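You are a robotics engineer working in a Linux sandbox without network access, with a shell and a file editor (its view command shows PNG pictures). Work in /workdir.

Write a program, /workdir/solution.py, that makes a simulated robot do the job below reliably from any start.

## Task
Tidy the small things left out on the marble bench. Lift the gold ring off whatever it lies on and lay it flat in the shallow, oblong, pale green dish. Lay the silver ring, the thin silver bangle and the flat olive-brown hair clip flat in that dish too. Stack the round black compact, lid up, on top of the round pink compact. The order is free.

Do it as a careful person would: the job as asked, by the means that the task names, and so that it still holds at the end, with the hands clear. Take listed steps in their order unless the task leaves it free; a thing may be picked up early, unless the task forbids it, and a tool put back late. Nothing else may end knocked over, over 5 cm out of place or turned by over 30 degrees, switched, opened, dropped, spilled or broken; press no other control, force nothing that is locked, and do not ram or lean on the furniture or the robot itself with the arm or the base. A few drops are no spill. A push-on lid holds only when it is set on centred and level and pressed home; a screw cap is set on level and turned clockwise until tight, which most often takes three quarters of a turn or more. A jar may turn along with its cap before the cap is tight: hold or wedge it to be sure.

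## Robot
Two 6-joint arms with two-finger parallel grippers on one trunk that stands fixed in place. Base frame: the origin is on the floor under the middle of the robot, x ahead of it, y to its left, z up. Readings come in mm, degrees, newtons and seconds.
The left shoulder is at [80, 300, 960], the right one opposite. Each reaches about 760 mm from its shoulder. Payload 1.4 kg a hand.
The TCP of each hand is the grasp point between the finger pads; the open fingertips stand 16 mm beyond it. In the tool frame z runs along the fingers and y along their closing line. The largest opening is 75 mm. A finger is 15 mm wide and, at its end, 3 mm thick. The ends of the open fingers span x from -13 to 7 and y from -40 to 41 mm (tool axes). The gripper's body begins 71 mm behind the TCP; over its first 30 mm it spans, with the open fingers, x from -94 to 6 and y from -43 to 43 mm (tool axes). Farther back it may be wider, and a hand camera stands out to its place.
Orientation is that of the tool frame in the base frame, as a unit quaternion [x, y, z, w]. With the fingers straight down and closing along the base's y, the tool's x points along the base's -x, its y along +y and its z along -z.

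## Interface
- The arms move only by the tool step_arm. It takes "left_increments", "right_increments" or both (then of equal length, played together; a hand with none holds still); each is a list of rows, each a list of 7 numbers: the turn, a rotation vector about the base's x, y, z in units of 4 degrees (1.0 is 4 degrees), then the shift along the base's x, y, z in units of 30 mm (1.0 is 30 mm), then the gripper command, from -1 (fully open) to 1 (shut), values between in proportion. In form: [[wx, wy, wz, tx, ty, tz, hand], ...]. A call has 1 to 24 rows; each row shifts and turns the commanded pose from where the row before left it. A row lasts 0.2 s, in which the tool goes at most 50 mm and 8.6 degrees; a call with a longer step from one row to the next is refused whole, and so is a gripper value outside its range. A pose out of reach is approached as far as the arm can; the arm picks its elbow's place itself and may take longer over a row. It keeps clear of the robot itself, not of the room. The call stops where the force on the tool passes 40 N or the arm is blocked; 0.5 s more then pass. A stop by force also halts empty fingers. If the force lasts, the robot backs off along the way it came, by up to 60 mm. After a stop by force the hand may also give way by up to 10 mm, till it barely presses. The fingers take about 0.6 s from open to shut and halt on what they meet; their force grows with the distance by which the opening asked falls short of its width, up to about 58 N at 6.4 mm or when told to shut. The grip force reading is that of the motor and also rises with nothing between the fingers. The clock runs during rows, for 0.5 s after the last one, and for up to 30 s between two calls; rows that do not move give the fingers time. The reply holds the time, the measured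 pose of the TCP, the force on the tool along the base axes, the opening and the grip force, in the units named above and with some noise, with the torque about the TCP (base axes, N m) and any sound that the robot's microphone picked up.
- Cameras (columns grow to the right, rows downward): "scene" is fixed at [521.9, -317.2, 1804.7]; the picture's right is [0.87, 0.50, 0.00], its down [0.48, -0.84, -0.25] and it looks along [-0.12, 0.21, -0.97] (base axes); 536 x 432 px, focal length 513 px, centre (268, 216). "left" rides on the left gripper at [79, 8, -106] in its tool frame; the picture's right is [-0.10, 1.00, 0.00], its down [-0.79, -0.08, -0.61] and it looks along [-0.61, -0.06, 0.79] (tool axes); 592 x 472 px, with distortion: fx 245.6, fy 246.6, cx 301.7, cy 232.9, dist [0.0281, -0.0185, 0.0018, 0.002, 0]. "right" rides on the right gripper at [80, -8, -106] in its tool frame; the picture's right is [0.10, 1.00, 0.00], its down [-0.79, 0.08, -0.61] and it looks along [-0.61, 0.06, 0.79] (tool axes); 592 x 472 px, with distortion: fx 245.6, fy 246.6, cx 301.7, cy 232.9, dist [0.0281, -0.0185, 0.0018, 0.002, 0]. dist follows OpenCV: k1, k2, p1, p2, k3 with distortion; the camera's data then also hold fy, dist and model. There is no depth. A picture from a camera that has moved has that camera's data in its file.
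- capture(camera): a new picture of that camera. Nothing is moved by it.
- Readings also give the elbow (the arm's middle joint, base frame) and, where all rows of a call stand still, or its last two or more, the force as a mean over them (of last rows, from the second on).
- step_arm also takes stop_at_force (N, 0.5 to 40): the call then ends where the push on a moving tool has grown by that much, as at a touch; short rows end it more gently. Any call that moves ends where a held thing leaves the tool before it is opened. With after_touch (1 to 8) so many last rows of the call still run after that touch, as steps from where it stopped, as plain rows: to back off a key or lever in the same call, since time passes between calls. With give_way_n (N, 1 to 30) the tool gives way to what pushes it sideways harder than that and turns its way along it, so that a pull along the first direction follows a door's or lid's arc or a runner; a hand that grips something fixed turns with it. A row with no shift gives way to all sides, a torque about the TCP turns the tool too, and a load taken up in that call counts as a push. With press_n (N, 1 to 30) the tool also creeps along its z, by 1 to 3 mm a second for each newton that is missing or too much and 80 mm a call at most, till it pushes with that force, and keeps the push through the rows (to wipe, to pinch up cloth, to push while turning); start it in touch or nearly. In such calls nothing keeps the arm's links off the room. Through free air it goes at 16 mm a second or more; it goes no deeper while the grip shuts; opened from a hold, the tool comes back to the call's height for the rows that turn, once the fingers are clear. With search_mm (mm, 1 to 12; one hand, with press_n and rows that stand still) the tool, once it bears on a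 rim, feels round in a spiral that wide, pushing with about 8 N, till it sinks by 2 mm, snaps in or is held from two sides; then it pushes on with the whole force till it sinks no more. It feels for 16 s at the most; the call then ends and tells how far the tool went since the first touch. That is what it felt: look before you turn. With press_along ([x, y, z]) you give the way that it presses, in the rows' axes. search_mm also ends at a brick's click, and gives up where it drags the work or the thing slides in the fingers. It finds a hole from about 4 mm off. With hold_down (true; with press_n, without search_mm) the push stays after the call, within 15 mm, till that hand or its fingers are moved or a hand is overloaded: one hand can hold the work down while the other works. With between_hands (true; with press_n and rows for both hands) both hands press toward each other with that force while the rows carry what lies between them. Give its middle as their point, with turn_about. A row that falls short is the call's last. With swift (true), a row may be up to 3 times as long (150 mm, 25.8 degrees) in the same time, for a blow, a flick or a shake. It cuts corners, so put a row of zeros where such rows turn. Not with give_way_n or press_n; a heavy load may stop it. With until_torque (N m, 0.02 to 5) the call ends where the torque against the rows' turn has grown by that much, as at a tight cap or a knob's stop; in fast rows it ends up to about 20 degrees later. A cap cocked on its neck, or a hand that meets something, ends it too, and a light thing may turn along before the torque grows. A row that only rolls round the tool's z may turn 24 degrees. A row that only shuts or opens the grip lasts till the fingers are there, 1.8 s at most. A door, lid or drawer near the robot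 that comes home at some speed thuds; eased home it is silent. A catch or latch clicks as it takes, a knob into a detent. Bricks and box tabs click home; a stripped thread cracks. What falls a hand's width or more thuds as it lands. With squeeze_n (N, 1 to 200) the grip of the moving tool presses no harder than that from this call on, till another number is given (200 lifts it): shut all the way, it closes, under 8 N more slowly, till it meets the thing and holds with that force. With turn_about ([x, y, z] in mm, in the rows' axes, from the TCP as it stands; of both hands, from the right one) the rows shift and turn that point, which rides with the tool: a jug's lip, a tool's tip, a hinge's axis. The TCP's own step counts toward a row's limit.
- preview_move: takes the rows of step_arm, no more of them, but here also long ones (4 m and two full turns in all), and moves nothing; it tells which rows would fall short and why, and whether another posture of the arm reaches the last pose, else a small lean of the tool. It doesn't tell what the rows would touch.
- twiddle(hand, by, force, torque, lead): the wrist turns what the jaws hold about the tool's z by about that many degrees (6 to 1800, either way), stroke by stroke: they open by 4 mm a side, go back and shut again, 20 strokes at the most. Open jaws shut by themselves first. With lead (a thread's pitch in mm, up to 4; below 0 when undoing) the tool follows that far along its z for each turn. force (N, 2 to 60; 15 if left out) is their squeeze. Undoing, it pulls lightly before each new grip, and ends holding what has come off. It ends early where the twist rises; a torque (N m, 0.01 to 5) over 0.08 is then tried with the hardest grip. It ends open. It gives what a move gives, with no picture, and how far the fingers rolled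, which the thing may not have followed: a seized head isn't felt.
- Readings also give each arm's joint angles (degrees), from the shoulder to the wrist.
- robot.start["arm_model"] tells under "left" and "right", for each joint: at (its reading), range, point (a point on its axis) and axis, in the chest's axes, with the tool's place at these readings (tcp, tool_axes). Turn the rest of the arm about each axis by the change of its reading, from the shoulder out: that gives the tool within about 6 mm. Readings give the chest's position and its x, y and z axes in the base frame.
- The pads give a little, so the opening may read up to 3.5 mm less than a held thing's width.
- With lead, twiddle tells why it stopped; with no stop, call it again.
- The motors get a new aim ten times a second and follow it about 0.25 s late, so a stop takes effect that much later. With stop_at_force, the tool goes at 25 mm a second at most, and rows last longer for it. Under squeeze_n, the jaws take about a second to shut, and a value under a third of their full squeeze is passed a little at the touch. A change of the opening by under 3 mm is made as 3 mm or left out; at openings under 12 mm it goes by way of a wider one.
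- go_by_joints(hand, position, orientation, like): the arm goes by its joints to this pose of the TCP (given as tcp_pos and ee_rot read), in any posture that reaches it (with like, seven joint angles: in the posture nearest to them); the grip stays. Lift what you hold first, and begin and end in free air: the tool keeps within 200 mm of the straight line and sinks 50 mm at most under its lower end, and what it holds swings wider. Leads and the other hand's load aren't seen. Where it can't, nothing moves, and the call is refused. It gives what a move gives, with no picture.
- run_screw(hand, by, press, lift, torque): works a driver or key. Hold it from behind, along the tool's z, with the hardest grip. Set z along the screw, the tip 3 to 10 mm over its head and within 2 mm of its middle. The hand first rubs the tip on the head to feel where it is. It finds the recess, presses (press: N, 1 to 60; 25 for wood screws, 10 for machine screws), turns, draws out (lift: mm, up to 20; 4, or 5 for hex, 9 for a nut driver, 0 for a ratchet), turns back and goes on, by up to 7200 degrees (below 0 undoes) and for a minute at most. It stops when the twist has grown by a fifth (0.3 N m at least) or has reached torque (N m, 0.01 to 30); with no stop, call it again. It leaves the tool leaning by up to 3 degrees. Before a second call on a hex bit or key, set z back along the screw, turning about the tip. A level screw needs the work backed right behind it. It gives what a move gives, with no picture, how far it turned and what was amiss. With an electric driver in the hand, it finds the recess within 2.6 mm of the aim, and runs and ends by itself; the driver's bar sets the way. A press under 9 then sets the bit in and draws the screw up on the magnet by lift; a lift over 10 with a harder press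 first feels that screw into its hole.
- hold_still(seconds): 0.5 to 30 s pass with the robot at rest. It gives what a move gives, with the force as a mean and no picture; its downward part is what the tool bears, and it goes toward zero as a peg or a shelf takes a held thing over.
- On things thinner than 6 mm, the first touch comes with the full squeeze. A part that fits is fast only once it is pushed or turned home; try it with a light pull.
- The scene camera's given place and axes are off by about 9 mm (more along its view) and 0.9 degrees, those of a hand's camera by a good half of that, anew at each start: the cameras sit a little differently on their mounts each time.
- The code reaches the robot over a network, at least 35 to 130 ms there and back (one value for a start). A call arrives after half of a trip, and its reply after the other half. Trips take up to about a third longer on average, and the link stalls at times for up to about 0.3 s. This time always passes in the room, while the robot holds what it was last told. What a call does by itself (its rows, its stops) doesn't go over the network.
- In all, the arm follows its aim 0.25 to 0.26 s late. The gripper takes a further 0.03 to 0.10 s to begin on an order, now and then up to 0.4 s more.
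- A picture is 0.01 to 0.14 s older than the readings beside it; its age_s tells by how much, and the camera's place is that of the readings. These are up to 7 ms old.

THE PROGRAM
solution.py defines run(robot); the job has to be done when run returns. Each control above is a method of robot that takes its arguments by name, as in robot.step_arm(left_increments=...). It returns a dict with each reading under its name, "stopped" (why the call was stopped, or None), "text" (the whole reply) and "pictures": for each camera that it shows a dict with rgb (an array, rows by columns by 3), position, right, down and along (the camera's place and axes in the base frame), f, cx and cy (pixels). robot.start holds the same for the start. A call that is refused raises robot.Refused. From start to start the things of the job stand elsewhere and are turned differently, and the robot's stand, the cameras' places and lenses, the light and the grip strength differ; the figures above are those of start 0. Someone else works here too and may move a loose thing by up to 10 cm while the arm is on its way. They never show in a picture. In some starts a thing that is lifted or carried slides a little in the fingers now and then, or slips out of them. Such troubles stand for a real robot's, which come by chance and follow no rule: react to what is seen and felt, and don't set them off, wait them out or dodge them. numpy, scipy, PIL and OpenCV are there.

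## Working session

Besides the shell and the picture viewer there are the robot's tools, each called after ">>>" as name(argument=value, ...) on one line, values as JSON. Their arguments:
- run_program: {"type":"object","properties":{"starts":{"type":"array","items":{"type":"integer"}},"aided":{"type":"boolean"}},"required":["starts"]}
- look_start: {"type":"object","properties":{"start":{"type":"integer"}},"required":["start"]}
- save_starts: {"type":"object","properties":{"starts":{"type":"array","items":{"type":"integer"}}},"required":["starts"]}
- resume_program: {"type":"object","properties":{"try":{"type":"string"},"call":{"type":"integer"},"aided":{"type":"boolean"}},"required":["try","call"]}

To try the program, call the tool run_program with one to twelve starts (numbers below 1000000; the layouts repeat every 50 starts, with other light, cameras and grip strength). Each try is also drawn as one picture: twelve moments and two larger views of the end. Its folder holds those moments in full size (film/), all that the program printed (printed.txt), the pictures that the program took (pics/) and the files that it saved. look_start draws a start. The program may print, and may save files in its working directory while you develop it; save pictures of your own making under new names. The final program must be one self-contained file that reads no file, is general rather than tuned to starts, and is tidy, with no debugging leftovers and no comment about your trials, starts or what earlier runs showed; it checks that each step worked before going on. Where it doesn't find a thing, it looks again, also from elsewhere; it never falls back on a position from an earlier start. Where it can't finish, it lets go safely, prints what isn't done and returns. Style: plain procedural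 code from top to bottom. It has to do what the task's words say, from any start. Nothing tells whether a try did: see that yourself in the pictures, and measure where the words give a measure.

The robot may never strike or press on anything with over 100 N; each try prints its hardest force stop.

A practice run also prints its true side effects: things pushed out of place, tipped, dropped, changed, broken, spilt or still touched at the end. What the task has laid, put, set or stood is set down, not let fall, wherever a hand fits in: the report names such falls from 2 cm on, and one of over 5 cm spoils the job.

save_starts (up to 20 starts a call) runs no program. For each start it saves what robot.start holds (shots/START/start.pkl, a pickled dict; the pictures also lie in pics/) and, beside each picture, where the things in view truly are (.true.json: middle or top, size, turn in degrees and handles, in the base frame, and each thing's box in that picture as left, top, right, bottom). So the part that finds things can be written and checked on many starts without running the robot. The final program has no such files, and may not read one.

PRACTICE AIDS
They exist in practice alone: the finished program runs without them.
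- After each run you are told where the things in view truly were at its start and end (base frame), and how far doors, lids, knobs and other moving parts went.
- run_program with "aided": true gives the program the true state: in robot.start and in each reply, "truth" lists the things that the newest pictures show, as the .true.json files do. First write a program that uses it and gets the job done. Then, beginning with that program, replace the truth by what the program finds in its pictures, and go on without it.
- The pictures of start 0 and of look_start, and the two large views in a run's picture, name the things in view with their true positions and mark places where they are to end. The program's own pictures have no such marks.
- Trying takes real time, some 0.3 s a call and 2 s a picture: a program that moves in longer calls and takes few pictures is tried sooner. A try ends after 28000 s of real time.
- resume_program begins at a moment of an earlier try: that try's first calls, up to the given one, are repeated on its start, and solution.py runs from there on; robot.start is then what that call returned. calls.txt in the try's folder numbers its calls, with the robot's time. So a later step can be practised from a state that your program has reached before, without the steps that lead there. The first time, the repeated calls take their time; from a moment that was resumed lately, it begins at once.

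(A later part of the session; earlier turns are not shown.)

```bash
cd /workdir; sed -n 420,860p dev/core.py
```

```text
    """The scene picture laid onto the bench top, with the bare marble and the bench's front edge."""
    xs, ys = np.arange(220, 950, CELL), np.arange(-620, 620, CELL)
    points = combinations(xs, ys, [BENCH]).reshape(len(xs), len(ys), 3)
    balance(view, points[(points[..., 0] > 480) & (np.abs(points[..., 1]) < 400)][::5])
    pixels = project(view, points)
    shown = cv2.erode((sample(view.free, pixels) > 0.99).astype(np.uint8), disc(2)) > 0
    tones = sample(view.tones, pixels)
    smooth = blur(tones, 1.2)
    marble = (shown & colours(smooth)["marble"] & (smooth[..., 0] > -0.45)).astype(np.uint8)
    _, labels, sizes, _ = cv2.connectedComponentsWithStats(cv2.morphologyEx(marble, cv2.MORPH_OPEN, disc(4)))
    marble = labels == 1 + sizes[1:, 4].argmax()
    first = marble.argmax(0)
    columns = np.nonzero((first > 6) & shown[np.maximum(first - 6, 0), np.arange(len(ys))])[0]
    edge = [0.0, np.median(xs[first[columns]])]
    for band in (20, 8, 4):
        near = columns[np.abs(xs[first[columns]] - np.polyval(edge, ys[columns])) < band]
        edge = np.polyfit(ys[near], xs[first[near]], 1)
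    inward = points[..., 0] - np.polyval(edge, points[..., 1])
    return SimpleNamespace(
        points=points, light=tones[..., 0].copy(), edge=edge, occupied=shown & ~marble & (inward > 8),
        bare=cv2.erode((marble & (inward > 0)).astype(np.uint8), disc(3)).astype(np.float32))


def from_edge(chart, points):
    return points[..., 0] - np.polyval(chart.edge, points[..., 1])


def on_map(chart, layer, points):
    cells = ((points[..., :2] - chart.points[0, 0, :2]) / CELL)[..., ::-1]
    return sample(layer, np.clip(cells, 0, np.array(layer.shape[::-1]) - 1)).astype(float)


def map_window(chart, view, stride):
    """The part of the map that a hand camera sees well."""
    reach = np.clip(2.2 * (view.place[2] - BENCH) + 50, 170, 360)
    middle = view.place[:2] + unit(view.axes[:2, 2]) * reach * 0.45 - chart.points[0, 0, :2]
    low = np.clip((middle - reach) / CELL, 0, np.array(chart.bare.shape) - 30).astype(int)
    high = np.maximum((middle + reach) / CELL, low + 30).astype(int)
    part = slice(low[0], high[0], stride), slice(low[1], high[1], stride)
    return chart.points[part], blur(chart.light, 0.45 * stride - 0.35)[part], chart.bare[part]


def veins(light, mask, fine, coarse):
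    """Band-passed lightness within a mask."""
    sharp, broad = (blur(light * mask, sigma) / (blur(mask, sigma) + 1e-4) for sigma in (fine, coarse))
    return np.clip(sharp - broad, -0.1, 0.1) * mask


def laid_on_map(view, place, axes, points):
    """A hand picture's lightness, its bare marble and the length of its pixels, at map points."""
    offsets = points - place
    pixels = pixels_of(view, offsets @ axes)
    coarseness = dot(offsets, offsets) / max(place[2] - BENCH, 10) / view.focal[0]
    return sample(view.light, pixels), (sample(view.bare, pixels) > 0.99).astype(np.float32), coarseness


def rough_matches(chart, view):
    """The likeliest camera poses, from a coarse search round the view's own pose."""
    points, light, bare = map_window(chart, view, 3)
    size, margin = 3 * CELL, 13
    pattern = cv2.copyMakeBorder(veins(light, bare, 3.5 / size, 14 / size), *[margin] * 4, cv2.BORDER_CONSTANT)
    ray = unit(view.axes[:, 2] * [1, 1, 0]) * 0.9 - UP
    aim = view.place + ray * (view.place[2] - BENCH)
    angles, matches = np.radians([-6, -3, 0, 3, 6]), []
    for *spin, higher in combinations(angles, angles, angles, [-14, 0, 14]):
        turned = turn(spin) @ ray
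        place, axes = aim + turned * (view.place[2] + higher - BENCH) / turned[2], turn(spin) @ view.axes
        seen, mask, coarseness = laid_on_map(view, place, axes, points)
        mask = mask * (coarseness < 7)
        seen = veins(seen, mask, 3.5 / size, 14 / size)
        energy = (cv2.matchTemplate(pattern ** 2, mask, cv2.TM_CCORR) + 0.02) * ((seen ** 2).sum() + 0.02)
        fit = cv2.matchTemplate(pattern, seen, cv2.TM_CCORR) / np.sqrt(energy)
        shift = (np.array(np.unravel_index(fit.argmax(), fit.shape)) - margin) * size
        matches.append((fit.max(), place + [*shift, 0], axes))
    return [match[1:] for match in sorted(matches, key=lambda match: -match[0])[:3]]


def fine_match(chart, view, place, axes, prior):
    """Move the camera till its picture's veins lie on the map's: correlation, pose and information."""
    for stride, fine, coarse in ((3, 5.0, 20), (2, 3.0, 12), (1, 1.7, 8)):
        points, light, bare = map_window(chart, view, stride)
        size = stride * CELL
        for _ in range(6):
            seen, mask, coarseness = laid_on_map(view, place, axes, points)
            mask = mask * bare * (coarseness < 5 * fine)
            inner = cv2.erode(mask, disc(1)) > 0
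            if inner.sum() * size ** 2 < 1500:
                return 0.0, place, axes, None
            weight = 1 / (1 + (coarseness[inner] / (1.5 * fine)) ** 2)
            a, b = veins(seen, mask, 1.15 * fine / size, coarse / size), veins(light, mask, fine / size, coarse / size)
            a, b = (v / np.float32(np.sqrt(np.average(v[inner] ** 2, weights=weight)) + 1e-6) for v in (a, b))
            gx, gy = (slope[inner] for slope in np.gradient((a + b) / 2, size))
            offsets = points[inner] - place
            normal = np.stack([gx, gy, -(gx * offsets[:, 0] + gy * offsets[:, 1]) / offsets[:, 2]], 1)
            slopes = np.hstack([normal, np.cross(offsets, normal)])
            misfit = (blur((a - b) ** 2 * mask, 2 * fine / size) / (blur(mask, 2 * fine / size) + 1e-4))[inner]
            noise = np.median(misfit) + 1e-3
            trust = weight / (1 + misfit / (3 * noise)) ** 2 * size ** 2 / (8 * np.pi * fine ** 2 * noise)
            information = slopes.T * trust @ slopes
            moved = np.concatenate([place - view.place, turn_of(axes @ view.axes.T)])
            step = 1.3 * np.linalg.solve(information + prior, slopes.T * trust @ (a - b)[inner] - prior @ moved)
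            place, axes = place + step[:3], turn(step[3:]) @ axes
            if length(step[:3]) + 100 * length(step[3:]) < 0.06 * fine:
                break
    return np.average((a * b)[inner], weights=weight), place, axes, information


def look(world, arm):
    """Take a hand picture and match it to the map, which also sharpens the fit of the arm's errors."""
    world.read.update(world.robot.hold_still(seconds=0.5))
    view = view_of(world.robot.capture(camera=arm.name)["pictures"][arm.name])
    view.close = True
    read_place, read_axes = view.place, view.axes
    axes = read_axes @ arm.camera_axes.T
    tcp = read_place - axes @ arm.camera_place
    effects = error_effects(arm, tcp, axes)
    doubt = effects @ fit_errors(arm, tcp, axes) @ effects.T + spread(1.5, 0.4)
    expected = effects @ arm.errors
    view.place, view.axes = read_place + expected[:3], turn(expected[3:]) @ read_axes
    mask_gripper(view, arm, world.read[arm.name + "_gripper_width"])
    points, _, bare = map_window(world.chart, view, 3)
    balance(view, points[bare > 0])
    view.light = blur(view.tones[..., 0], 0.7)
    marble = colours(np.dstack([view.light, blur(view.tones[..., 1:], 1.5)]))["marble"].astype(np.uint8)
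    view.bare = cv2.erode(cv2.morphologyEx(marble, cv2.MORPH_CLOSE, disc(1)), disc(4)) * view.free

    def match(starts):
        return max((fine_match(world.chart, view, *start, np.linalg.inv(doubt)) for start in starts),
                   key=lambda result: result[0])

    fit, place, true_axes, information = match([(view.place, view.axes)]) if arm.sightings else (0, 0, 0, 0)
    if fit < 0.55 and view.place[2] > BENCH + 110:
        fit, place, true_axes, information = match(rough_matches(world.chart, view))
    if fit >= 0.55:
        error = np.concatenate([place - read_place, turn_of(true_axes @ read_axes.T)])
        if (error - expected) @ np.linalg.solve(doubt, error - expected) < 30:
            covariance = np.linalg.inv(information + np.linalg.inv(spread(50, 10)))
            arm.sightings.append(SimpleNamespace(tcp=tcp, axes=axes, effects=effects, error=error,
                                                 covariance=covariance))
            fit_errors(arm, tcp, axes)
            error = effects @ arm.errors
            view.place, view.axes = read_place + error[:3], turn(error[3:]) @ read_axes
    return view


# ---------------------------------------------------------------- finding things

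def surface(world, name, points):
    """Height of what a thing would meet at these points: the bench, or another thing that lies flat on it."""
    height = np.full(points.shape[:-1], BENCH)
    for other, pose in world.at.items():
        if name in JOBS and other != name and is_flat(pose) and pose[2] < BENCH + 6:
            if other == "dish":
                height = np.where(outside(other, pose, points) < 0, np.maximum(height, BENCH + DISH_FLOOR), height)
            if not is_ring(other):
                top = pose[2] + np.mean(THINGS[other]["tall"])
                height = np.where(gap_to(other, pose, points) < 0.3, np.maximum(height, top), height)
    return height


def settle(world, name, poses):
    """These level poses, each raised and tilted as the thing would come to rest there: with its middle lowest."""
    foot, normals, _, _ = outline(name, poses)
    foot = foot - 2.8 * normals
    foot = np.hstack([foot, (foot + np.roll(foot, 1, 1)) / 2])
    heights, offsets = surface(world, name, foot), (foot - poses[:, None, :3])[..., :2].astype(np.float32)
    poses = np.c_[poses[:, :2], heights.max(1), poses[:, 3:]]
    uneven = np.nonzero(np.ptp(heights, axis=1) > 0)[0]
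    steep, uphill = combinations(np.arange(0, 0.75, 0.05), np.radians(np.arange(0, 360, 15))).T
    rises = (steep * level(uphill).T[:2]).astype(np.float32)
    for part in np.array_split(uneven, 1 + len(uneven) // 300):
        middles = (heights[part, :, None].astype(np.float32) - offsets[part] @ rises).max(1)
        poses[part, 2], poses[part, 4:6] = middles.min(1), rises.T[(middles + steep).argmin(1)]
    return poses


def is_ring(name):
    return name in ("gold", "silver")


def silhouette(view, name, poses):
    """The points of a thing that make its outline in a view, followed by what outline() gives."""
    foot, normals, up, tall = outline(name, poses)
    inset, share = np.array(THINGS[name]["side"], float).T
    to_camera = view.place - foot
    outmost = (inset * dot(up, to_camera)[..., None] + share * (tall * dot(normals, to_camera))[..., None]).argmin(-1)
    return foot - normals * inset[outmost, None] + up * (tall * share[outmost])[..., None], foot, normals, up, tall


def without(view, name, pose):
    """The view, leaving out what a thing at this pose covers: for the dish, all but its opening."""
    rim, foot, normals, up, tall = (part[0] for part in silhouette(view, name, pose[None]))
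    pixels, covered = project(view, rim), np.zeros(view.free.shape, np.uint8)
    if pixels.min() < -900:
        return view
    cv2.fillConvexPoly(covered, cv2.convexHull(pixels.round().astype(np.int32)), 1)
    if name == "dish":
        opening = project(view, foot - normals * (THINGS[name]["wall"] - 0.5) + up * tall[:, None])
        cv2.fillConvexPoly(covered, cv2.convexHull(opening.round().astype(np.int32)), 0)
    return SimpleNamespace(**{**vars(view), "free": view.free * (1 - cv2.dilate(covered, disc(2)))})


def seen_well(view, points):
    """Which points are in the picture, and neither far off nor seen at a flat angle."""
    offsets = view.place - points
    near = length(offsets) < np.minimum(2.9 * offsets[..., 2], 380 if view.close else np.inf)
    return near & (sample(view.free, project(view, points)) > 0.99)


def edge_scores(view, name, poses, gap, softness=1.0):
    """How well a thing's outline fits the picture at each pose, from -1 to 1."""
    thing, scores = THINGS[name], []
    image = view.tones @ np.float32(thing["mix"])

    def step(inner, outer):
        return np.tanh((sample(image, inner) - sample(image, outer)) / (thing["contrast"] * softness))

    for part in np.array_split(poses, 1 + len(poses) // 4000):
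        rim, foot, normals, up, tall = silhouette(view, name, part)
        pixels = project(view, rim)
        along = project(view, rim + np.cross(up, normals)) - pixels
        inward = unit(along[..., ::-1] * [1, -1]) * gap
        score = step(pixels + inward, pixels - inward)
        if name == "bangle":
            # Its wall shows as a dark band, which on the near side ends at a bright bevel.
            near_side = dot(normals, view.place - foot)[..., None] > 0
            bevel = up * 5.8 - normals if view.close else up * 9 - normals * 2.2
            hole = project(view, foot + np.where(near_side, bevel, -normals * 3))
            thin, middle = length(hole - pixels)[..., None] < 2 * gap, (hole + pixels) / 2
            outer = step(np.where(thin, middle, pixels + inward), pixels - inward)
            inner = step(np.where(thin, middle, hole - inward), hole + inward)
            score = 0.6 * np.minimum(outer, inner) + 0.2 * (outer + inner)
        elif is_ring(name) and not view.close:
            # From afar it is a dark circle with glints; edges that cross the circle count against it.
            band, across = project(view, foot - normals * 1.2 + up * 3.3), inward[..., ::-1] * [1, -1]
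            outer, inner = step(band, band - 1.3 * inward), step(band, band + 1.8 * inward)
            score = (np.maximum(outer, -0.5 * outer) + 0.5 * np.abs(inner)
                     - 1.15 * np.abs(step(pixels + across, pixels - across)))
        elif name == "silver":
            mouth = project(view, foot - normals * 2.3 + up * tall[..., None])
            score = (score + step(mouth + inward, mouth - inward)) / 2
        shown = sample(view.free, pixels - 2 * inward) * sample(view.free, pixels + inward) > 0.99
        scores.append((score * shown).sum(1) / np.maximum(shown.sum(1), 0.6 * shown.shape[1]))
    return np.concatenate(scores)


def refine(view, name, pose, reach):
    """The best-fitting pose within reach of this one, and its score."""
    for step in (reach / 4, reach / 12, reach / 36):
        shifts = np.arange(-4, 5) * step
        turns = [0] if is_round(name) else shifts[::2] / THINGS[name]["half"][0]
        poses = pose + combinations(shifts, shifts, [0], turns, [0], [0], [0])
        pose = poses[edge_scores(view, name, poses, 1.6 if step > 1 else 1.2, 2.5).argmax()]
    return pose, edge_scores(view, name, pose[None], 1.8)[0]


def slide_clip(view, gains, pose, reach):
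    """Draw the clip at a pose, and slide it by up to reach pixels to where it covers the most gain."""
    corners = CLIP_CORNERS @ (turn([pose[6], 0, 0]) @ turn([0, 0.19 * (pose[6] == np.pi), 0])).T
    pixels = project(view, pose[:3] + (corners - UP * corners[..., 2].min()) @ axes_of(pose).T)
    origin = np.floor(pixels.min((0, 1))) - 1
    size = np.minimum(pixels.max((0, 1)) - origin + 2, 300).astype(int)
    drawing = np.zeros(3 * size[::-1], np.uint8)
    for part in (pixels - origin) * 3 + 1:
        cv2.fillConvexPoly(drawing, cv2.convexHull((part * 16).astype(np.int32)), 255, shift=4)
    window = cv2.warpAffine(gains, np.c_[np.eye(2), reach - origin], size + 2 * reach)
    covered = cv2.matchTemplate(window, cv2.resize(drawing, size, interpolation=cv2.INTER_AREA) / np.float32(255),
                                cv2.TM_CCORR)
    _, gain, _, place = cv2.minMaxLoc(covered)
    per_mm = project(view, pose[:3] + np.eye(3)[:2]) - project(view, pose[:3])
    return pose + np.r_[(np.array(place) - reach) @ np.linalg.pinv(per_mm), np.zeros(5)], gain


def match_clip(world, view, start):
    """The pose near this one at which the clip's parts fit a hand picture best, and its score.
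    The clip may stand on an edge or lie on its back; the latter counts as flat."""
    scale = view.focal[0] / length(view.place - start[:3])
    image = view.tones @ np.float32(THINGS["clip"]["mix"])
    slopes = np.array(np.gradient(blur(image, 0.8)))
    down, right = slopes / np.sqrt((slopes ** 2).sum(0) + 0.08 ** 2)
    raised = np.tanh((image - blur(image, 12 * scale)) / 0.15 - 1)
    gains = np.float32((0.07 * raised / scale - np.gradient(down, axis=0) - np.gradient(right, axis=1)) * view.free)
    fits = []
    for flip, roll in combinations([0, np.pi], [0, np.pi / 2, -np.pi / 2, np.pi]):
        pose = np.r_[start[:3], start[3] + flip, start[4:6], roll]
        for reach, turns in ((12, np.arange(-3, 4) * 0.1), (4, np.arange(-2, 3) * 0.04), (2, np.arange(-1, 2) * 0.02)):
            tries = pose + combinations([0], [0], [0], turns, [0], [0], [0])
            if reach < 12:
                tries = settle(world, "clip", tries * [1, 1, 1, 1, 0, 0, 1])
            pose, gain = max((slide_clip(view, gains, pose, int(reach * scale) + 1) for pose in tries),
                             key=lambda fit: fit[1])
        fits.append((np.r_[pose[:6], roll * (roll != np.pi)], gain * (0.93 if roll else 1)))
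    pose, gain = max(fits, key=lambda fit: fit[1])
    rim = body_pixels(view, "clip", pose, [1])
    return pose, gain / (cv2.arcLength(np.float32(rim), True) * max(sample(view.free, rim).mean(), 0.6) + 1)


def colour_share(view, pixels, kinds):
    """The share of these pixels that have one of these colours; hidden ones do not count."""
    shown = sample(view.free, pixels) > 0.99
    found = colours(sample(view.tones, pixels[shown]))
    return np.any([found[kind] for kind in kinds], 0).mean() if shown.sum() > 3 else 1.0


def body_pixels(view, name, pose, sizes):
    """Pixels on a thing's outline, shrunk to each of these shares of its size."""
    rim = project(view, silhouette(view, name, pose[None])[0][0])
    return np.vstack([rim.mean(0) + (rim - rim.mean(0)) * size for size in sizes])


def likeness(view, name, pose):
    """From 0 to 1: how much of what lies within the thing's outline has its colour."""
    body = body_pixels(view, name, pose, (0.96,) if name == "bangle" else (0.85, 0.6))
    share = colour_share(view, body, [name] if name != "bangle" else ["silver"])
    if name == "gold":
        share = 2 * share if view.close else max(2 * share, colour_share(view, body, ["pink"]))
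    elif name == "clip":
        share = min(3 * share, colour_share(view, body, ["clip", "black"]))
    elif name == "dish":
        share *= 1.4
    return np.clip((share - 0.25) / 0.5, 0, 1)


def stands_free(world, view, name, pose):
    """From 0 to 1: how much of what lies round the thing's outline is a surface that it may lie on."""
    rim, _, normals, _, _ = silhouette(view, name, pose[None])
    around = np.vstack([rim[0] + normals[0] * 5, rim[0] + normals[0] * 11])
    around = around[from_edge(world.chart, around) > 5]
    for other in set(JOBS) & set(world.at) - {name}:
        around = around[gap_to(other, world.at[other], around) > 6]
    share = colour_share(view, project(view, around), {"shade", "dish", "pink"} - {name})
    return np.clip((share - 0.55) / 0.35, 0, 1)


def roundness(view, name, pose):
    """From 0 to 1: how far the edges on a thing's outline run along it rather than across it."""
    rim, _, normals, up, _ = silhouette(view, name, pose[None])
    pixels = project(view, rim)
    along = unit(project(view, rim + np.cross(up, normals)) - pixels) * 1.8
    over, beside = (np.abs(sample(view.tones, pixels + step) - sample(view.tones, pixels - step))[..., 0]
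                    for step in (along[..., ::-1] * [1, -1], along))
    return (over / (over + beside + 0.03)).mean()


def sheen(view, name, pose):
    """From 0 to 1: how clearly a ring shows its own metal, which sets it apart from the clip and the dish."""
    tones = sample(view.tones, body_pixels(view, name, pose, (0.8, 0.65, 0.5, 0.35, 0.2)))
    _, red, yellow = np.percentile(tones, 88, axis=0)
    return np.clip((yellow - 0.58) / 0.15 if name == "gold" else (red + 0.14) / 0.08, 0, 1)


def sight_gap(world, view, others, spots):
    """How far the line of sight to each spot keeps from these other things."""
    gap = np.full(len(spots), 99.0)
    for other in set(others) & set(world.at):
        pose = world.at[other]
        taller = pose[2] + np.mean(THINGS[other]["tall"]) - spots[:, 2:]
        for share in (0, 0.5, 1):
            points = spots + (view.place - spots) * share * taller / (view.place[2] - spots[:, 2:])
            gap = np.where(taller[:, 0] > 1, np.minimum(gap, gap_to(other, pose, points)), gap)
    return gap


def in_plain_view(world, view, name, poses, anywhere):
    """Which of these poses of a thing would not be hidden by, or mixed up with, the other things."""
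    others = set(THINGS) - {name}
    if is_ring(name) and not view.close:
        return sight_gap(world, view, others, poses[:, :3]) > 9
    if is_ring(name) or name == "clip":
        return sight_gap(world, view, others - {"dish", "bangle"}, poses[:, :3]) > (3 if anywhere else -3)
    return sight_gap(world, view, ["black"] * (name == "bangle"), poses[:, :3]) > -15


def trust(world, view, name, pose, anywhere):
    """From 0 to 1: how far all but its outline speaks for a thing's having this pose."""
    share = likeness(view, name, pose) * (stands_free(world, view, name, pose) if anywhere else 1)
    if is_ring(name) and view.close:
        wanted = np.interp(sight_gap(world, view, set(THINGS) - {name}, pose[None, :3])[0], (6, 12), (0.66, 0.52))
        share *= np.clip(1 + (roundness(view, name, pose) - wanted + 0.08 * (not anywhere)) / 0.08, 0, 1)
        if not is_flat(pose) or BENCH + DISH_FLOOR + 1 < pose[2] < BENCH + 17:
            share *= sheen(view, name, pose)
    return share * (1 if is_flat(pose) else 0.95)


def best_fit(world, view, name, spots, turns, anywhere):
    """The pose at or near these spots and turns at which a thing fits the picture best, and its score."""
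    poses = np.vstack([flat_poses(spots, yaw) for yaw in ([0.0] if is_round(name) else turns)])
    if len(poses) and name in JOBS and (name in world.awry or not anywhere):
        poses = settle(world, name, poses)
    poses = poses[in_plain_view(world, view, name, poses, anywhere)]
    best, best_score = None, 0.15
    if not len(poses):
        return best, best_score
    gap = max(1.5, 0.6 * search_step(name) * view.focal[0] / length(spots.mean(0) - view.place))
    scores = edge_scores(view, name, poses, gap)
    for _ in range(3 if not anywhere else 40 if is_ring(name) else 8):
        if scores.max() < 0.5 * best_score:
            break
        pose = poses[scores.argmax()]
        scores[length(poses[:, :2] - pose[:2]) < max(THINGS[name]["half"][1], 10)] = -1
        if name == "clip" and view.close:
            fits = [match_clip(world, view, pose)]
        else:
            flips = [] if likeness(view, name, pose) < 0.2 else [0, np.pi] if name == "clip" else [0]
            fits = [refine(view, name, pose + [0, 0, 0, flip, 0, 0, 0], 4.0) for flip in flips]
        for fitted, score in fits:
            score *= trust(world, view, name, fitted, anywhere)
            if score > best_score:
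                best, best_score = fitted, score
    return best, best_score


def search_step(name):
    return 2.0 if name in JOBS[:4] else 3.0


def likely_spots(world, view, name):
    """The places in a view that are within reach and where a thing may lie, by the colours there."""
    step = search_step(name)
    spots = combinations(np.arange(250, 830, step), np.arange(-600, 600, step), [BENCH])
    from_arm = np.hypot(spots[:, 0] - 60, np.abs(spots[:, 1]) - 300)
    spots = spots[(from_edge(world.chart, spots) > 5) & (from_arm < 720) & seen_well(view, spots)]
    spots[:, 2] = surface(world, name, spots)
    pixels = project(view, spots + UP * np.mean(THINGS[name]["tall"]) * 0.7)
    likely = sample(cv2.erode(view.free, disc(10), borderValue=0), pixels) > 0.5
    if name in ("dish", "pink", "black", "clip"):
        own = colours(view.tones)[name].astype(np.float32)
        likely &= sample(blur(own, 1.5 if name == "clip" else 7), pixels) > (0.3 if name in ("dish", "clip") else 0.6)
    if name in world.confirmed or name not in ("dish", "pink", "black"):
        likely &= on_map(world.chart, world.chart.bulk, spots) < 0.5
    for other, place in world.mistaken:
        likely &= (length(spots[:, :2] - place) > 12) | (other != name or view.close)
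    return spots[likely]


def find(world, view, name, near=None, reach=12.0):
    """The pose of a thing in a view, near a given pose or anywhere on the bench, or None."""
    if name in ("pink", "dish") and "black" in world.at:
        view = without(view, "black", world.at["black"])
    if near is None:
        spots, turns = likely_spots(world, view, name), np.radians(np.arange(0, 180, 9))
```

```bash
cd /workdir; sed -n 860,1220p dev/core.py
```

```text
        spots, turns = likely_spots(world, view, name), np.radians(np.arange(0, 180, 9))
    else:
        shifts = np.arange(-reach, reach + 0.1, search_step(name))
        spots = combinations(near[0] + shifts, near[1] + shifts, [BENCH])
        turns = near[3] + np.radians(np.arange(-18, 19, 6))
        if name == "clip" and is_flat(near) and "dish" in world.at and outside("dish", world.at["dish"], near) < -8:
            view = without(view, "dish", world.at["dish"])
    pose, score = best_fit(world, view, name, spots, turns, near is None)
    if score < (0.25 if name == "bangle" else 0.4) * (1.6 if view.close and near is None else 1):
        return None
    if view.close:
        world.confirmed.add(name)
    return pose


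def spot(world, view, name, reach=12.0):
    """Look for a thing near where it was last seen, and note where it is. True if it is there."""
    pose = find(world, view, name, world.at[name], reach)
    if pose is not None:
        world.at[name] = pose
    return pose is not None


def forget(world, name):
    """Give up the place of a thing. A place that only the scene picture gave is not believed again.
    A thing that did lie there may now lie awry; for a ring, that is tried only once a search has failed."""
    if name in world.at:
        world.last_seen[name] = world.at.pop(name)
        if name not in world.confirmed:
            world.mistaken.append((name, world.last_seen[name][:2]))
        elif not is_ring(name):
            world.awry.add(name)


def review(world, view, names):
    """Check these things in a view. One that is not in its place is sought all over the view."""
    for name in [name for name in THINGS if name in names]:
        if name in world.at:
            if seen_well(view, outline(name, world.at[name][None])[0]).mean() < 0.6 or spot(world, view, name):
                continue
            forget(world, name)
        pose = find(world, view, name)
        if pose is not None:
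            world.at[name] = pose
            mark_clutter(world)


def mark_clutter(world):
    """Map the things on the bench that are none of the job's: the room up to them, and the bulky ones."""
    chart = world.chart
    for name, pose in world.at.items():
        chart.occupied &= outside(name, pose, chart.points) > 14
    clutter = cv2.morphologyEx(chart.occupied.astype(np.uint8), cv2.MORPH_OPEN, disc(4))
    chart.room = cv2.distanceTransform(1 - clutter, cv2.DIST_L2, 5) * np.float32(CELL)
    chart.bulk = cv2.dilate(cv2.morphologyEx(clutter, cv2.MORPH_OPEN, disc(11)), disc(6)).astype(np.float32)


def missing(world):
    return [name for name in THINGS if name not in world.at]


# ---------------------------------------------------------------- moving

def send(world, arm, shifts, spins, **options):
    """Play these steps of the arm's aim. False if they were cut short."""
    grip = np.full(len(shifts), 1 - 2 * arm.opening / FULL_OPENING)
    arm.parked = False
    for rows in np.array_split(np.c_[np.degrees(spins) / 4, shifts / 30, grip], 1 + (len(grip) - 1) // 24):
        reply = world.robot.step_arm(**{arm.name + "_increments": rows.tolist()}, **options)
        world.read.update(reply)
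        if reply["stopped"] or "out of reach" in reply["text"]:
            arm.aim, arm.lead = read_pose(world.read, arm.name)[0], np.zeros(6)
            return False
    arm.aim = arm.aim + shifts.sum(0)
    return True


def set_opening(world, arm, opening, **options):
    arm.opening = float(np.clip(opening, 0, FULL_OPENING))
    send(world, arm, np.zeros((1, 3)), np.zeros((1, 3)), **options)


def drive(world, arm, tcp, axes, step):
    """Bring the readings to this pose along a straight line, easing in and out. Each joint's aim
    leads it by its play, and a nearly straight elbow sets a slower pace. False if cut short."""
    start, start_axes = read_pose(world.read, arm.name)
    shift, spin = tcp - start, turn_of(axes @ start_axes.T)

    def angles_at(shares):
        return posture(arm, start + shares[:, None] * shift, turn(shares[:, None] * spin) @ start_axes).angles

    marks = np.linspace(0, 1, 61)
    bends = np.degrees(angles_at(marks)[:, 2])
    even = max(length(shift) / step, length(spin) / 0.1, 0.1) / 60
    rows = np.r_[0, np.cumsum(np.maximum(even, np.abs(np.diff(bends)) / np.interp(bends[1:], *ELBOW_PACE)))]
    count = int(np.ceil(rows[-1]))
    eased = np.r_[0, np.cumsum(np.convolve(np.ones(count), np.ones(min(count + 1, 3))))]
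    shares = np.interp(eased / eased[-1], rows / rows[-1], marks)
    angles, leads = angles_at(shares), [arm.lead]
    for change in np.diff(angles, axis=0):
        leads.append(np.clip(leads[-1] + PLAY * change / PLAY_ONSET, -PLAY, PLAY))
    aims, aim_axes = poses_at(arm, angles + leads)
    pressed = arm.aim - aims[0]
    aims -= shares[:, None] * (pressed - np.clip(pressed, -12, 12))
    arm.lead = leads[-1]
    return send(world, arm, np.diff(aims, axis=0), turn_of(aim_axes[1:] @ aim_axes[:-1].transpose(0, 2, 1)))


def hand_now(world, arm):
    return as_true(arm, *read_pose(world.read, arm.name))


def go(world, arm, tips, axes, step=3.0, spare=0.0):
    """Move the fingertips there, or short of there by what it takes to keep some reach to spare."""
    tcp, read_axes = as_read(arm, tips, axes)
    pose = posture(arm, tcp, read_axes)
    return drive(world, arm, tcp - pose.out * 1.1 * max(0.0, spare - pose.spare), read_axes, step)


def line_up(world, arm, tips, axes, tolerance):
    """Steer till the fingertips are within a tolerance along the closing line, and near otherwise."""
    for _ in range(5):
        miss = tips - hand_now(world, arm)[0]
        if abs(dot(miss, axes[:, 1])) < tolerance and length(miss[:2]) < 3 and -7 < miss[2] < 3:
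            return
        go(world, arm, tips, axes)


def touch_down(world, arm, tips, axes, beyond):
    """Lower the hand till it rests lightly on something, but at most so far beyond tips.
    Gives by how much it stays above them."""
    height, pressed = hand_now(world, arm)[0][2], 0.0
    for _ in range(14):
        above = height - tips[2]
        step = np.clip(0.55 * above, min(above + beyond, 3.5), 9)
        if above + beyond < 1 or not go(world, arm, np.array([*tips[:2], height - step]), axes):
            break
        sunk = height - hand_now(world, arm)[0][2]
        height, pressed = height - sunk, pressed + step - sunk if sunk < 0.5 * step else 0.0
        if pressed > (2.5 if above - sunk < 2.5 else 5 if above - sunk < 5 else 10):
            send(world, arm, UP[None] * min(pressed, 12), np.zeros((1, 3)))
            break
    return hand_now(world, arm)[0][2] - tips[2]


def rise(world, arm, height):
    """Lift the fingertips to a height over the bench: straight up till they are clear, then also inward."""
    for level_height, step, spare in ((min(height, CARRY + 18), 7.0, 0.0), (height, 15.0, 30.0)):
        tips, axes = hand_now(world, arm)
        if tips[2] < BENCH + level_height - 6:
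            go(world, arm, np.array([*tips[:2], BENCH + level_height]), axes, step, spare)


def park(world, arm):
    """Swing the arm out to its side, where it hides nothing from the scene camera."""
    if not arm.parked:
        rise(world, arm, 90)
        heading = SIDES[arm.name] * 1.0
        arm.opening = FULL_OPENING
        tcp = np.array([*(arm.base + 230 * level(heading))[:2], BENCH + 150])
        arm.parked = drive(world, arm, tcp, tool_axes(heading, 0.35), 28.0)


def heading_to(arm, points):
    return np.arctan2(points[..., 1] - arm.base[1], points[..., 0] - arm.base[0])


def route(world, arm, start, end, keep_off=()):
    """Points along a way between two places, bent toward the robot where other things stand close by."""
    inward = -level(heading_to(arm, (start + end) / 2))
    shares = np.linspace(0, 1, 21)
    bulges = np.arange(0, 0.3 * length(end - start) + 1, 15.0)
    ways = start + shares[:, None] * (end - start) + bulges[:, None, None] * (1 - np.abs(2 * shares - 1))[:, None] * inward
    costs = np.maximum(0, 65 - on_map(world.chart, world.chart.room, ways)) + 3 * np.maximum(0, 30 - from_edge(world.chart, ways))
    for name in set(keep_off) & set(world.at):
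        costs += 0.5 * np.maximum(0, 35 - outside(name, world.at[name], ways))
    return ways[(costs.mean(1) + 0.03 * bulges).argmin()]


def follow(world, arm, way, axes, step, spare=0.0):
    """Move the fingertips along a way, turning the hand to these axes meanwhile. False if cut short."""
    start_axes = hand_now(world, arm)[1]
    legs = [(way[-1], axes)]
    if length(way[10] - (way[0] + way[-1]) / 2) > 1 or (spare == 0 and length(way[-1] - way[0]) > 120):
        legs.insert(0, (way[10], turn(turn_of(axes @ start_axes.T) / 2) @ start_axes))
    for tips, leg_axes in legs:
        fit_errors(arm, *as_read(arm, tips, leg_axes))
        if not go(world, arm, tips, leg_axes, step, spare):
            return False
    return True


def hover(world, arm, place, heading, lean, up):
    """Bring the empty hand to a height above a place, standing back the more the higher that is."""
    for other in world.arms.values():
        if other is not arm:
            park(world, other)
    tips = place + UP * up - level(heading_to(arm, place)) * 0.35 * (up - 24)
    rise(world, arm, TRAVEL)
    way = route(world, arm, hand_now(world, arm)[0], tips)
    follow(world, arm, np.linspace(way[0], tips, 21) if arm.parked else way, tool_axes(heading, lean), 28.0, 30.0)


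def look_at(world, arm, point, up):
    """Take a hand picture of a place on the bench from a height."""
    point = np.array([*point[:2], BENCH])
    arm.opening = FULL_OPENING
    lean = np.interp(length((point - arm.base)[:2]), (480, 660), (0.3, 0.6))
    hover(world, arm, point, heading_to(arm, point), lean, up)
    return look(world, arm)


def look_over(world, point, up):
    """Take a picture of a place with the hand that is best placed for it."""
    usable = [arm for arm in world.arms.values() if arm.calibrated]
    return look_at(world, min(usable, key=lambda arm: length(point[:2] - arm.base[:2]) + 60 * arm.parked), point, up)


# ---------------------------------------------------------------- getting to know the bench

def survey(world):
    """With both arms out of the way, seek the missing things in the scene picture.
    The first such picture also makes the map."""
    for arm in world.arms.values():
        park(world, arm)
    view = view_of(world.robot.capture(camera="scene")["pictures"]["scene"])
    if world.chart is None:
        world.chart = make_map(view)
        mark_clutter(world)
    else:
        balance(view, world.chart.points[world.chart.bare > 0][::9])
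    review(world, view, missing(world))


def place_on_bench(world, inward, y):
    return np.array([np.polyval(world.chart.edge, y) + inward, y, BENCH])


def calibrate(world, arm):
    """Look at the bench from a few places, to learn where the fingertips and the camera really are."""
    views = []
    for inward, y in ((130, 270), (100, 90), (170, 180), (80, 330), (190, 40)):
        views.append(look_at(world, arm, place_on_bench(world, inward, y * SIDES[arm.name]), 130))
        if len(arm.sightings) >= 2:
            review(world, views[-1], THINGS)
            tips = measure_fingertips(arm, views, world.read[arm.name + "_gripper_width"])
            if tips is not None:
                arm.tips, arm.calibrated = tips, True
                return


def seek(world, name):
    """Look for a missing thing: round where it was last, then in the scene picture, then all over."""
    if name in world.last_seen:
        review(world, look_over(world, world.last_seen[name], 125), [name, "dish", "pink"])
    if name not in world.at:
        survey(world)
    for inward, y in ((200, 90), (110, 210), (130, 400), (80, -30), (200, -110), (110, -230), (130, -400)):
        if name not in world.at:
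            review(world, look_over(world, place_on_bench(world, inward, y), 145), missing(world))
    if name not in world.at:
        world.awry.add(name)


# ---------------------------------------------------------------- planning

def ahead_of_tips(lean):
    """How far ahead of the fingertips' lowest corner a thing is best gripped."""
    return np.interp(lean, (0, 0.8), (4.5, 1.0))


def clearance(world, name, points):
    """For each set of points, the least distance to the bench's things other than the named one."""
    gap = np.maximum(on_map(world.chart, world.chart.room, points), (points[..., 2] - BENCH - 30) / 12)
    for other, pose in world.at.items():
        if other != name:
            above = points[..., 2] - top_of(other, pose)
            beside = gap_to(other, pose, points)
            carries = (other in ("pink", "black")) & (np.abs(points[..., 2].min(-1, keepdims=True) - pose[2] - 18) < 1)
            gap = np.minimum(gap, np.where(carries, 99, np.maximum(beside, above)))
    return gap.min(-1)


def crowding(gap, wanted=6.0):
    return 1.5 * np.maximum(0, wanted - gap) + 6 * np.maximum(0, 2 - gap)


def stance_costs(world, move, middles, headings, lean, opening):
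    """The cost of having the fingers round a thing at each of these places and headings."""
    arm, axes = move.arm, tool_axes(headings, lean)
    tips = middles - level(headings) * (ahead_of_tips(lean) + move.inset)
    costs = strain(arm, *as_read(arm, np.c_[tips[:, :2], np.maximum(tips[:, 2] + 16, BENCH + CARRY)], axes))
    good = np.isfinite(costs)
    if good.any():
        body = [corner for side in (-1, 1) for back in (0, 7, 14, 27, 45, 68)
                for corner in finger_section(back, opening, side)]
        points = tips[good, None] + np.array(body) @ axes[good].transpose(0, 2, 1)
        camera = tips[good, None] - (axes[good] @ arm.tips)[:, None] - 8 * level(headings[good])[:, None]
        camera_gap = np.minimum(clearance(world, move.name, camera), camera[:, 0, 2] - BENCH) - 14
        costs[good] += (crowding(clearance(world, move.name, points)) + crowding(camera_gap)
                        + 1.6 * np.abs(wrapped(headings - heading_to(arm, tips)))[good] ** 2)
    return costs


def room_in_dish(world, name, poses):
    """How far a thing at these poses keeps within the flat floor of the dish."""
    u, v = in_frame_of(world.at["dish"], outline(name, poses)[0])
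    return np.minimum(DISH_ROOM[0] - np.abs(u), DISH_ROOM[1] - np.abs(v)).min(-1)


def room_from_others(world, name, poses):
    points, gap = outline(name, poses)[0], np.full(len(poses), 99.0)
    for other in set(JOBS) & set(world.at) - {name}:
        if name == "bangle" and is_ring(other):
            gap = np.minimum(gap, np.abs(length(poses[:, :2] - world.at[other][:2]) - 32) - 12.5)
        else:
            gap = np.minimum(gap, gap_to(other, world.at[other], points).min(-1))
    return gap


def goal_of(name):
    return "pink" if name == "black" else "dish"


def is_done(world, name):
    if name not in world.at or goal_of(name) not in world.at or not is_flat(world.at[name]):
        return False
    pose = world.at[name]
    if name == "black":
        return length(pose[:2] - world.at["pink"][:2]) < 7
    return (pose[2] < BENCH + DISH_FLOOR + 2 and room_in_dish(world, name, pose[None])[0] > -3
            and room_from_others(world, name, pose[None])[0] > -2)


def destinations(world, move):
    """Poses at which a thing may be set down, the hand's heading for each, and their costs."""
    arm, name, goal = move.arm, move.name, world.at[goal_of(move.name)]
    if move.relay_to is not None:
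        middles = combinations(np.arange(330, 640, 12.0), np.arange(-220, 221, 12.0), [BENCH])
        middles = middles[from_edge(world.chart, middles) > THINGS[name]["half"][0] + 25]
    elif name == "black":
        middles = goal[None, :3] + UP * THINGS["pink"]["tall"][0]
    else:
        shifts = combinations(np.arange(-54, 55, 3.0), np.arange(-30, 31, 3.0), [DISH_FLOOR])
        middles = goal[:3] + shifts @ turn(UP * goal[3]).T
    swings = np.radians([-30, 0, 30] if move.relay_to is not None else [-60, -45, -30, -18, -9, 0, 9, 18, 30, 45, 60])
    headings = (heading_to(arm, middles)[:, None] + swings).ravel()
    poses = flat_poses(np.repeat(middles, len(swings), 0), headings + move.twist)
    if move.relay_to is not None:
        gap = np.min([clearance(world, name, outline(name, poses)[0])]
                     + [outside(other, world.at[other], poses) for other in ("dish", "pink") if other in world.at], 0)
        costs = np.where(gap > 8, crowding(gap, 18) + 0.08 * length(poses[:, :2] - move.relay_to.base[:2]), np.inf)
        if name == "clip" and not move.topple:
            costs += 6 * np.sin(poses[:, 3] - heading_to(move.relay_to, poses)) ** 2
    elif name == "black":
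        costs = np.zeros(len(poses))
    else:
        within, apart = room_in_dish(world, name, poses), room_from_others(world, name, poses)
        costs = np.where((within > 0.5) & (apart > 1.5), crowding(within, 4) / 2 + crowding(apart) / 2, np.inf)
        if is_ring(name):
            costs += 0.5 * np.maximum(0, 12 - apart) + 0.3 * np.maximum(0, 7 - within)
```

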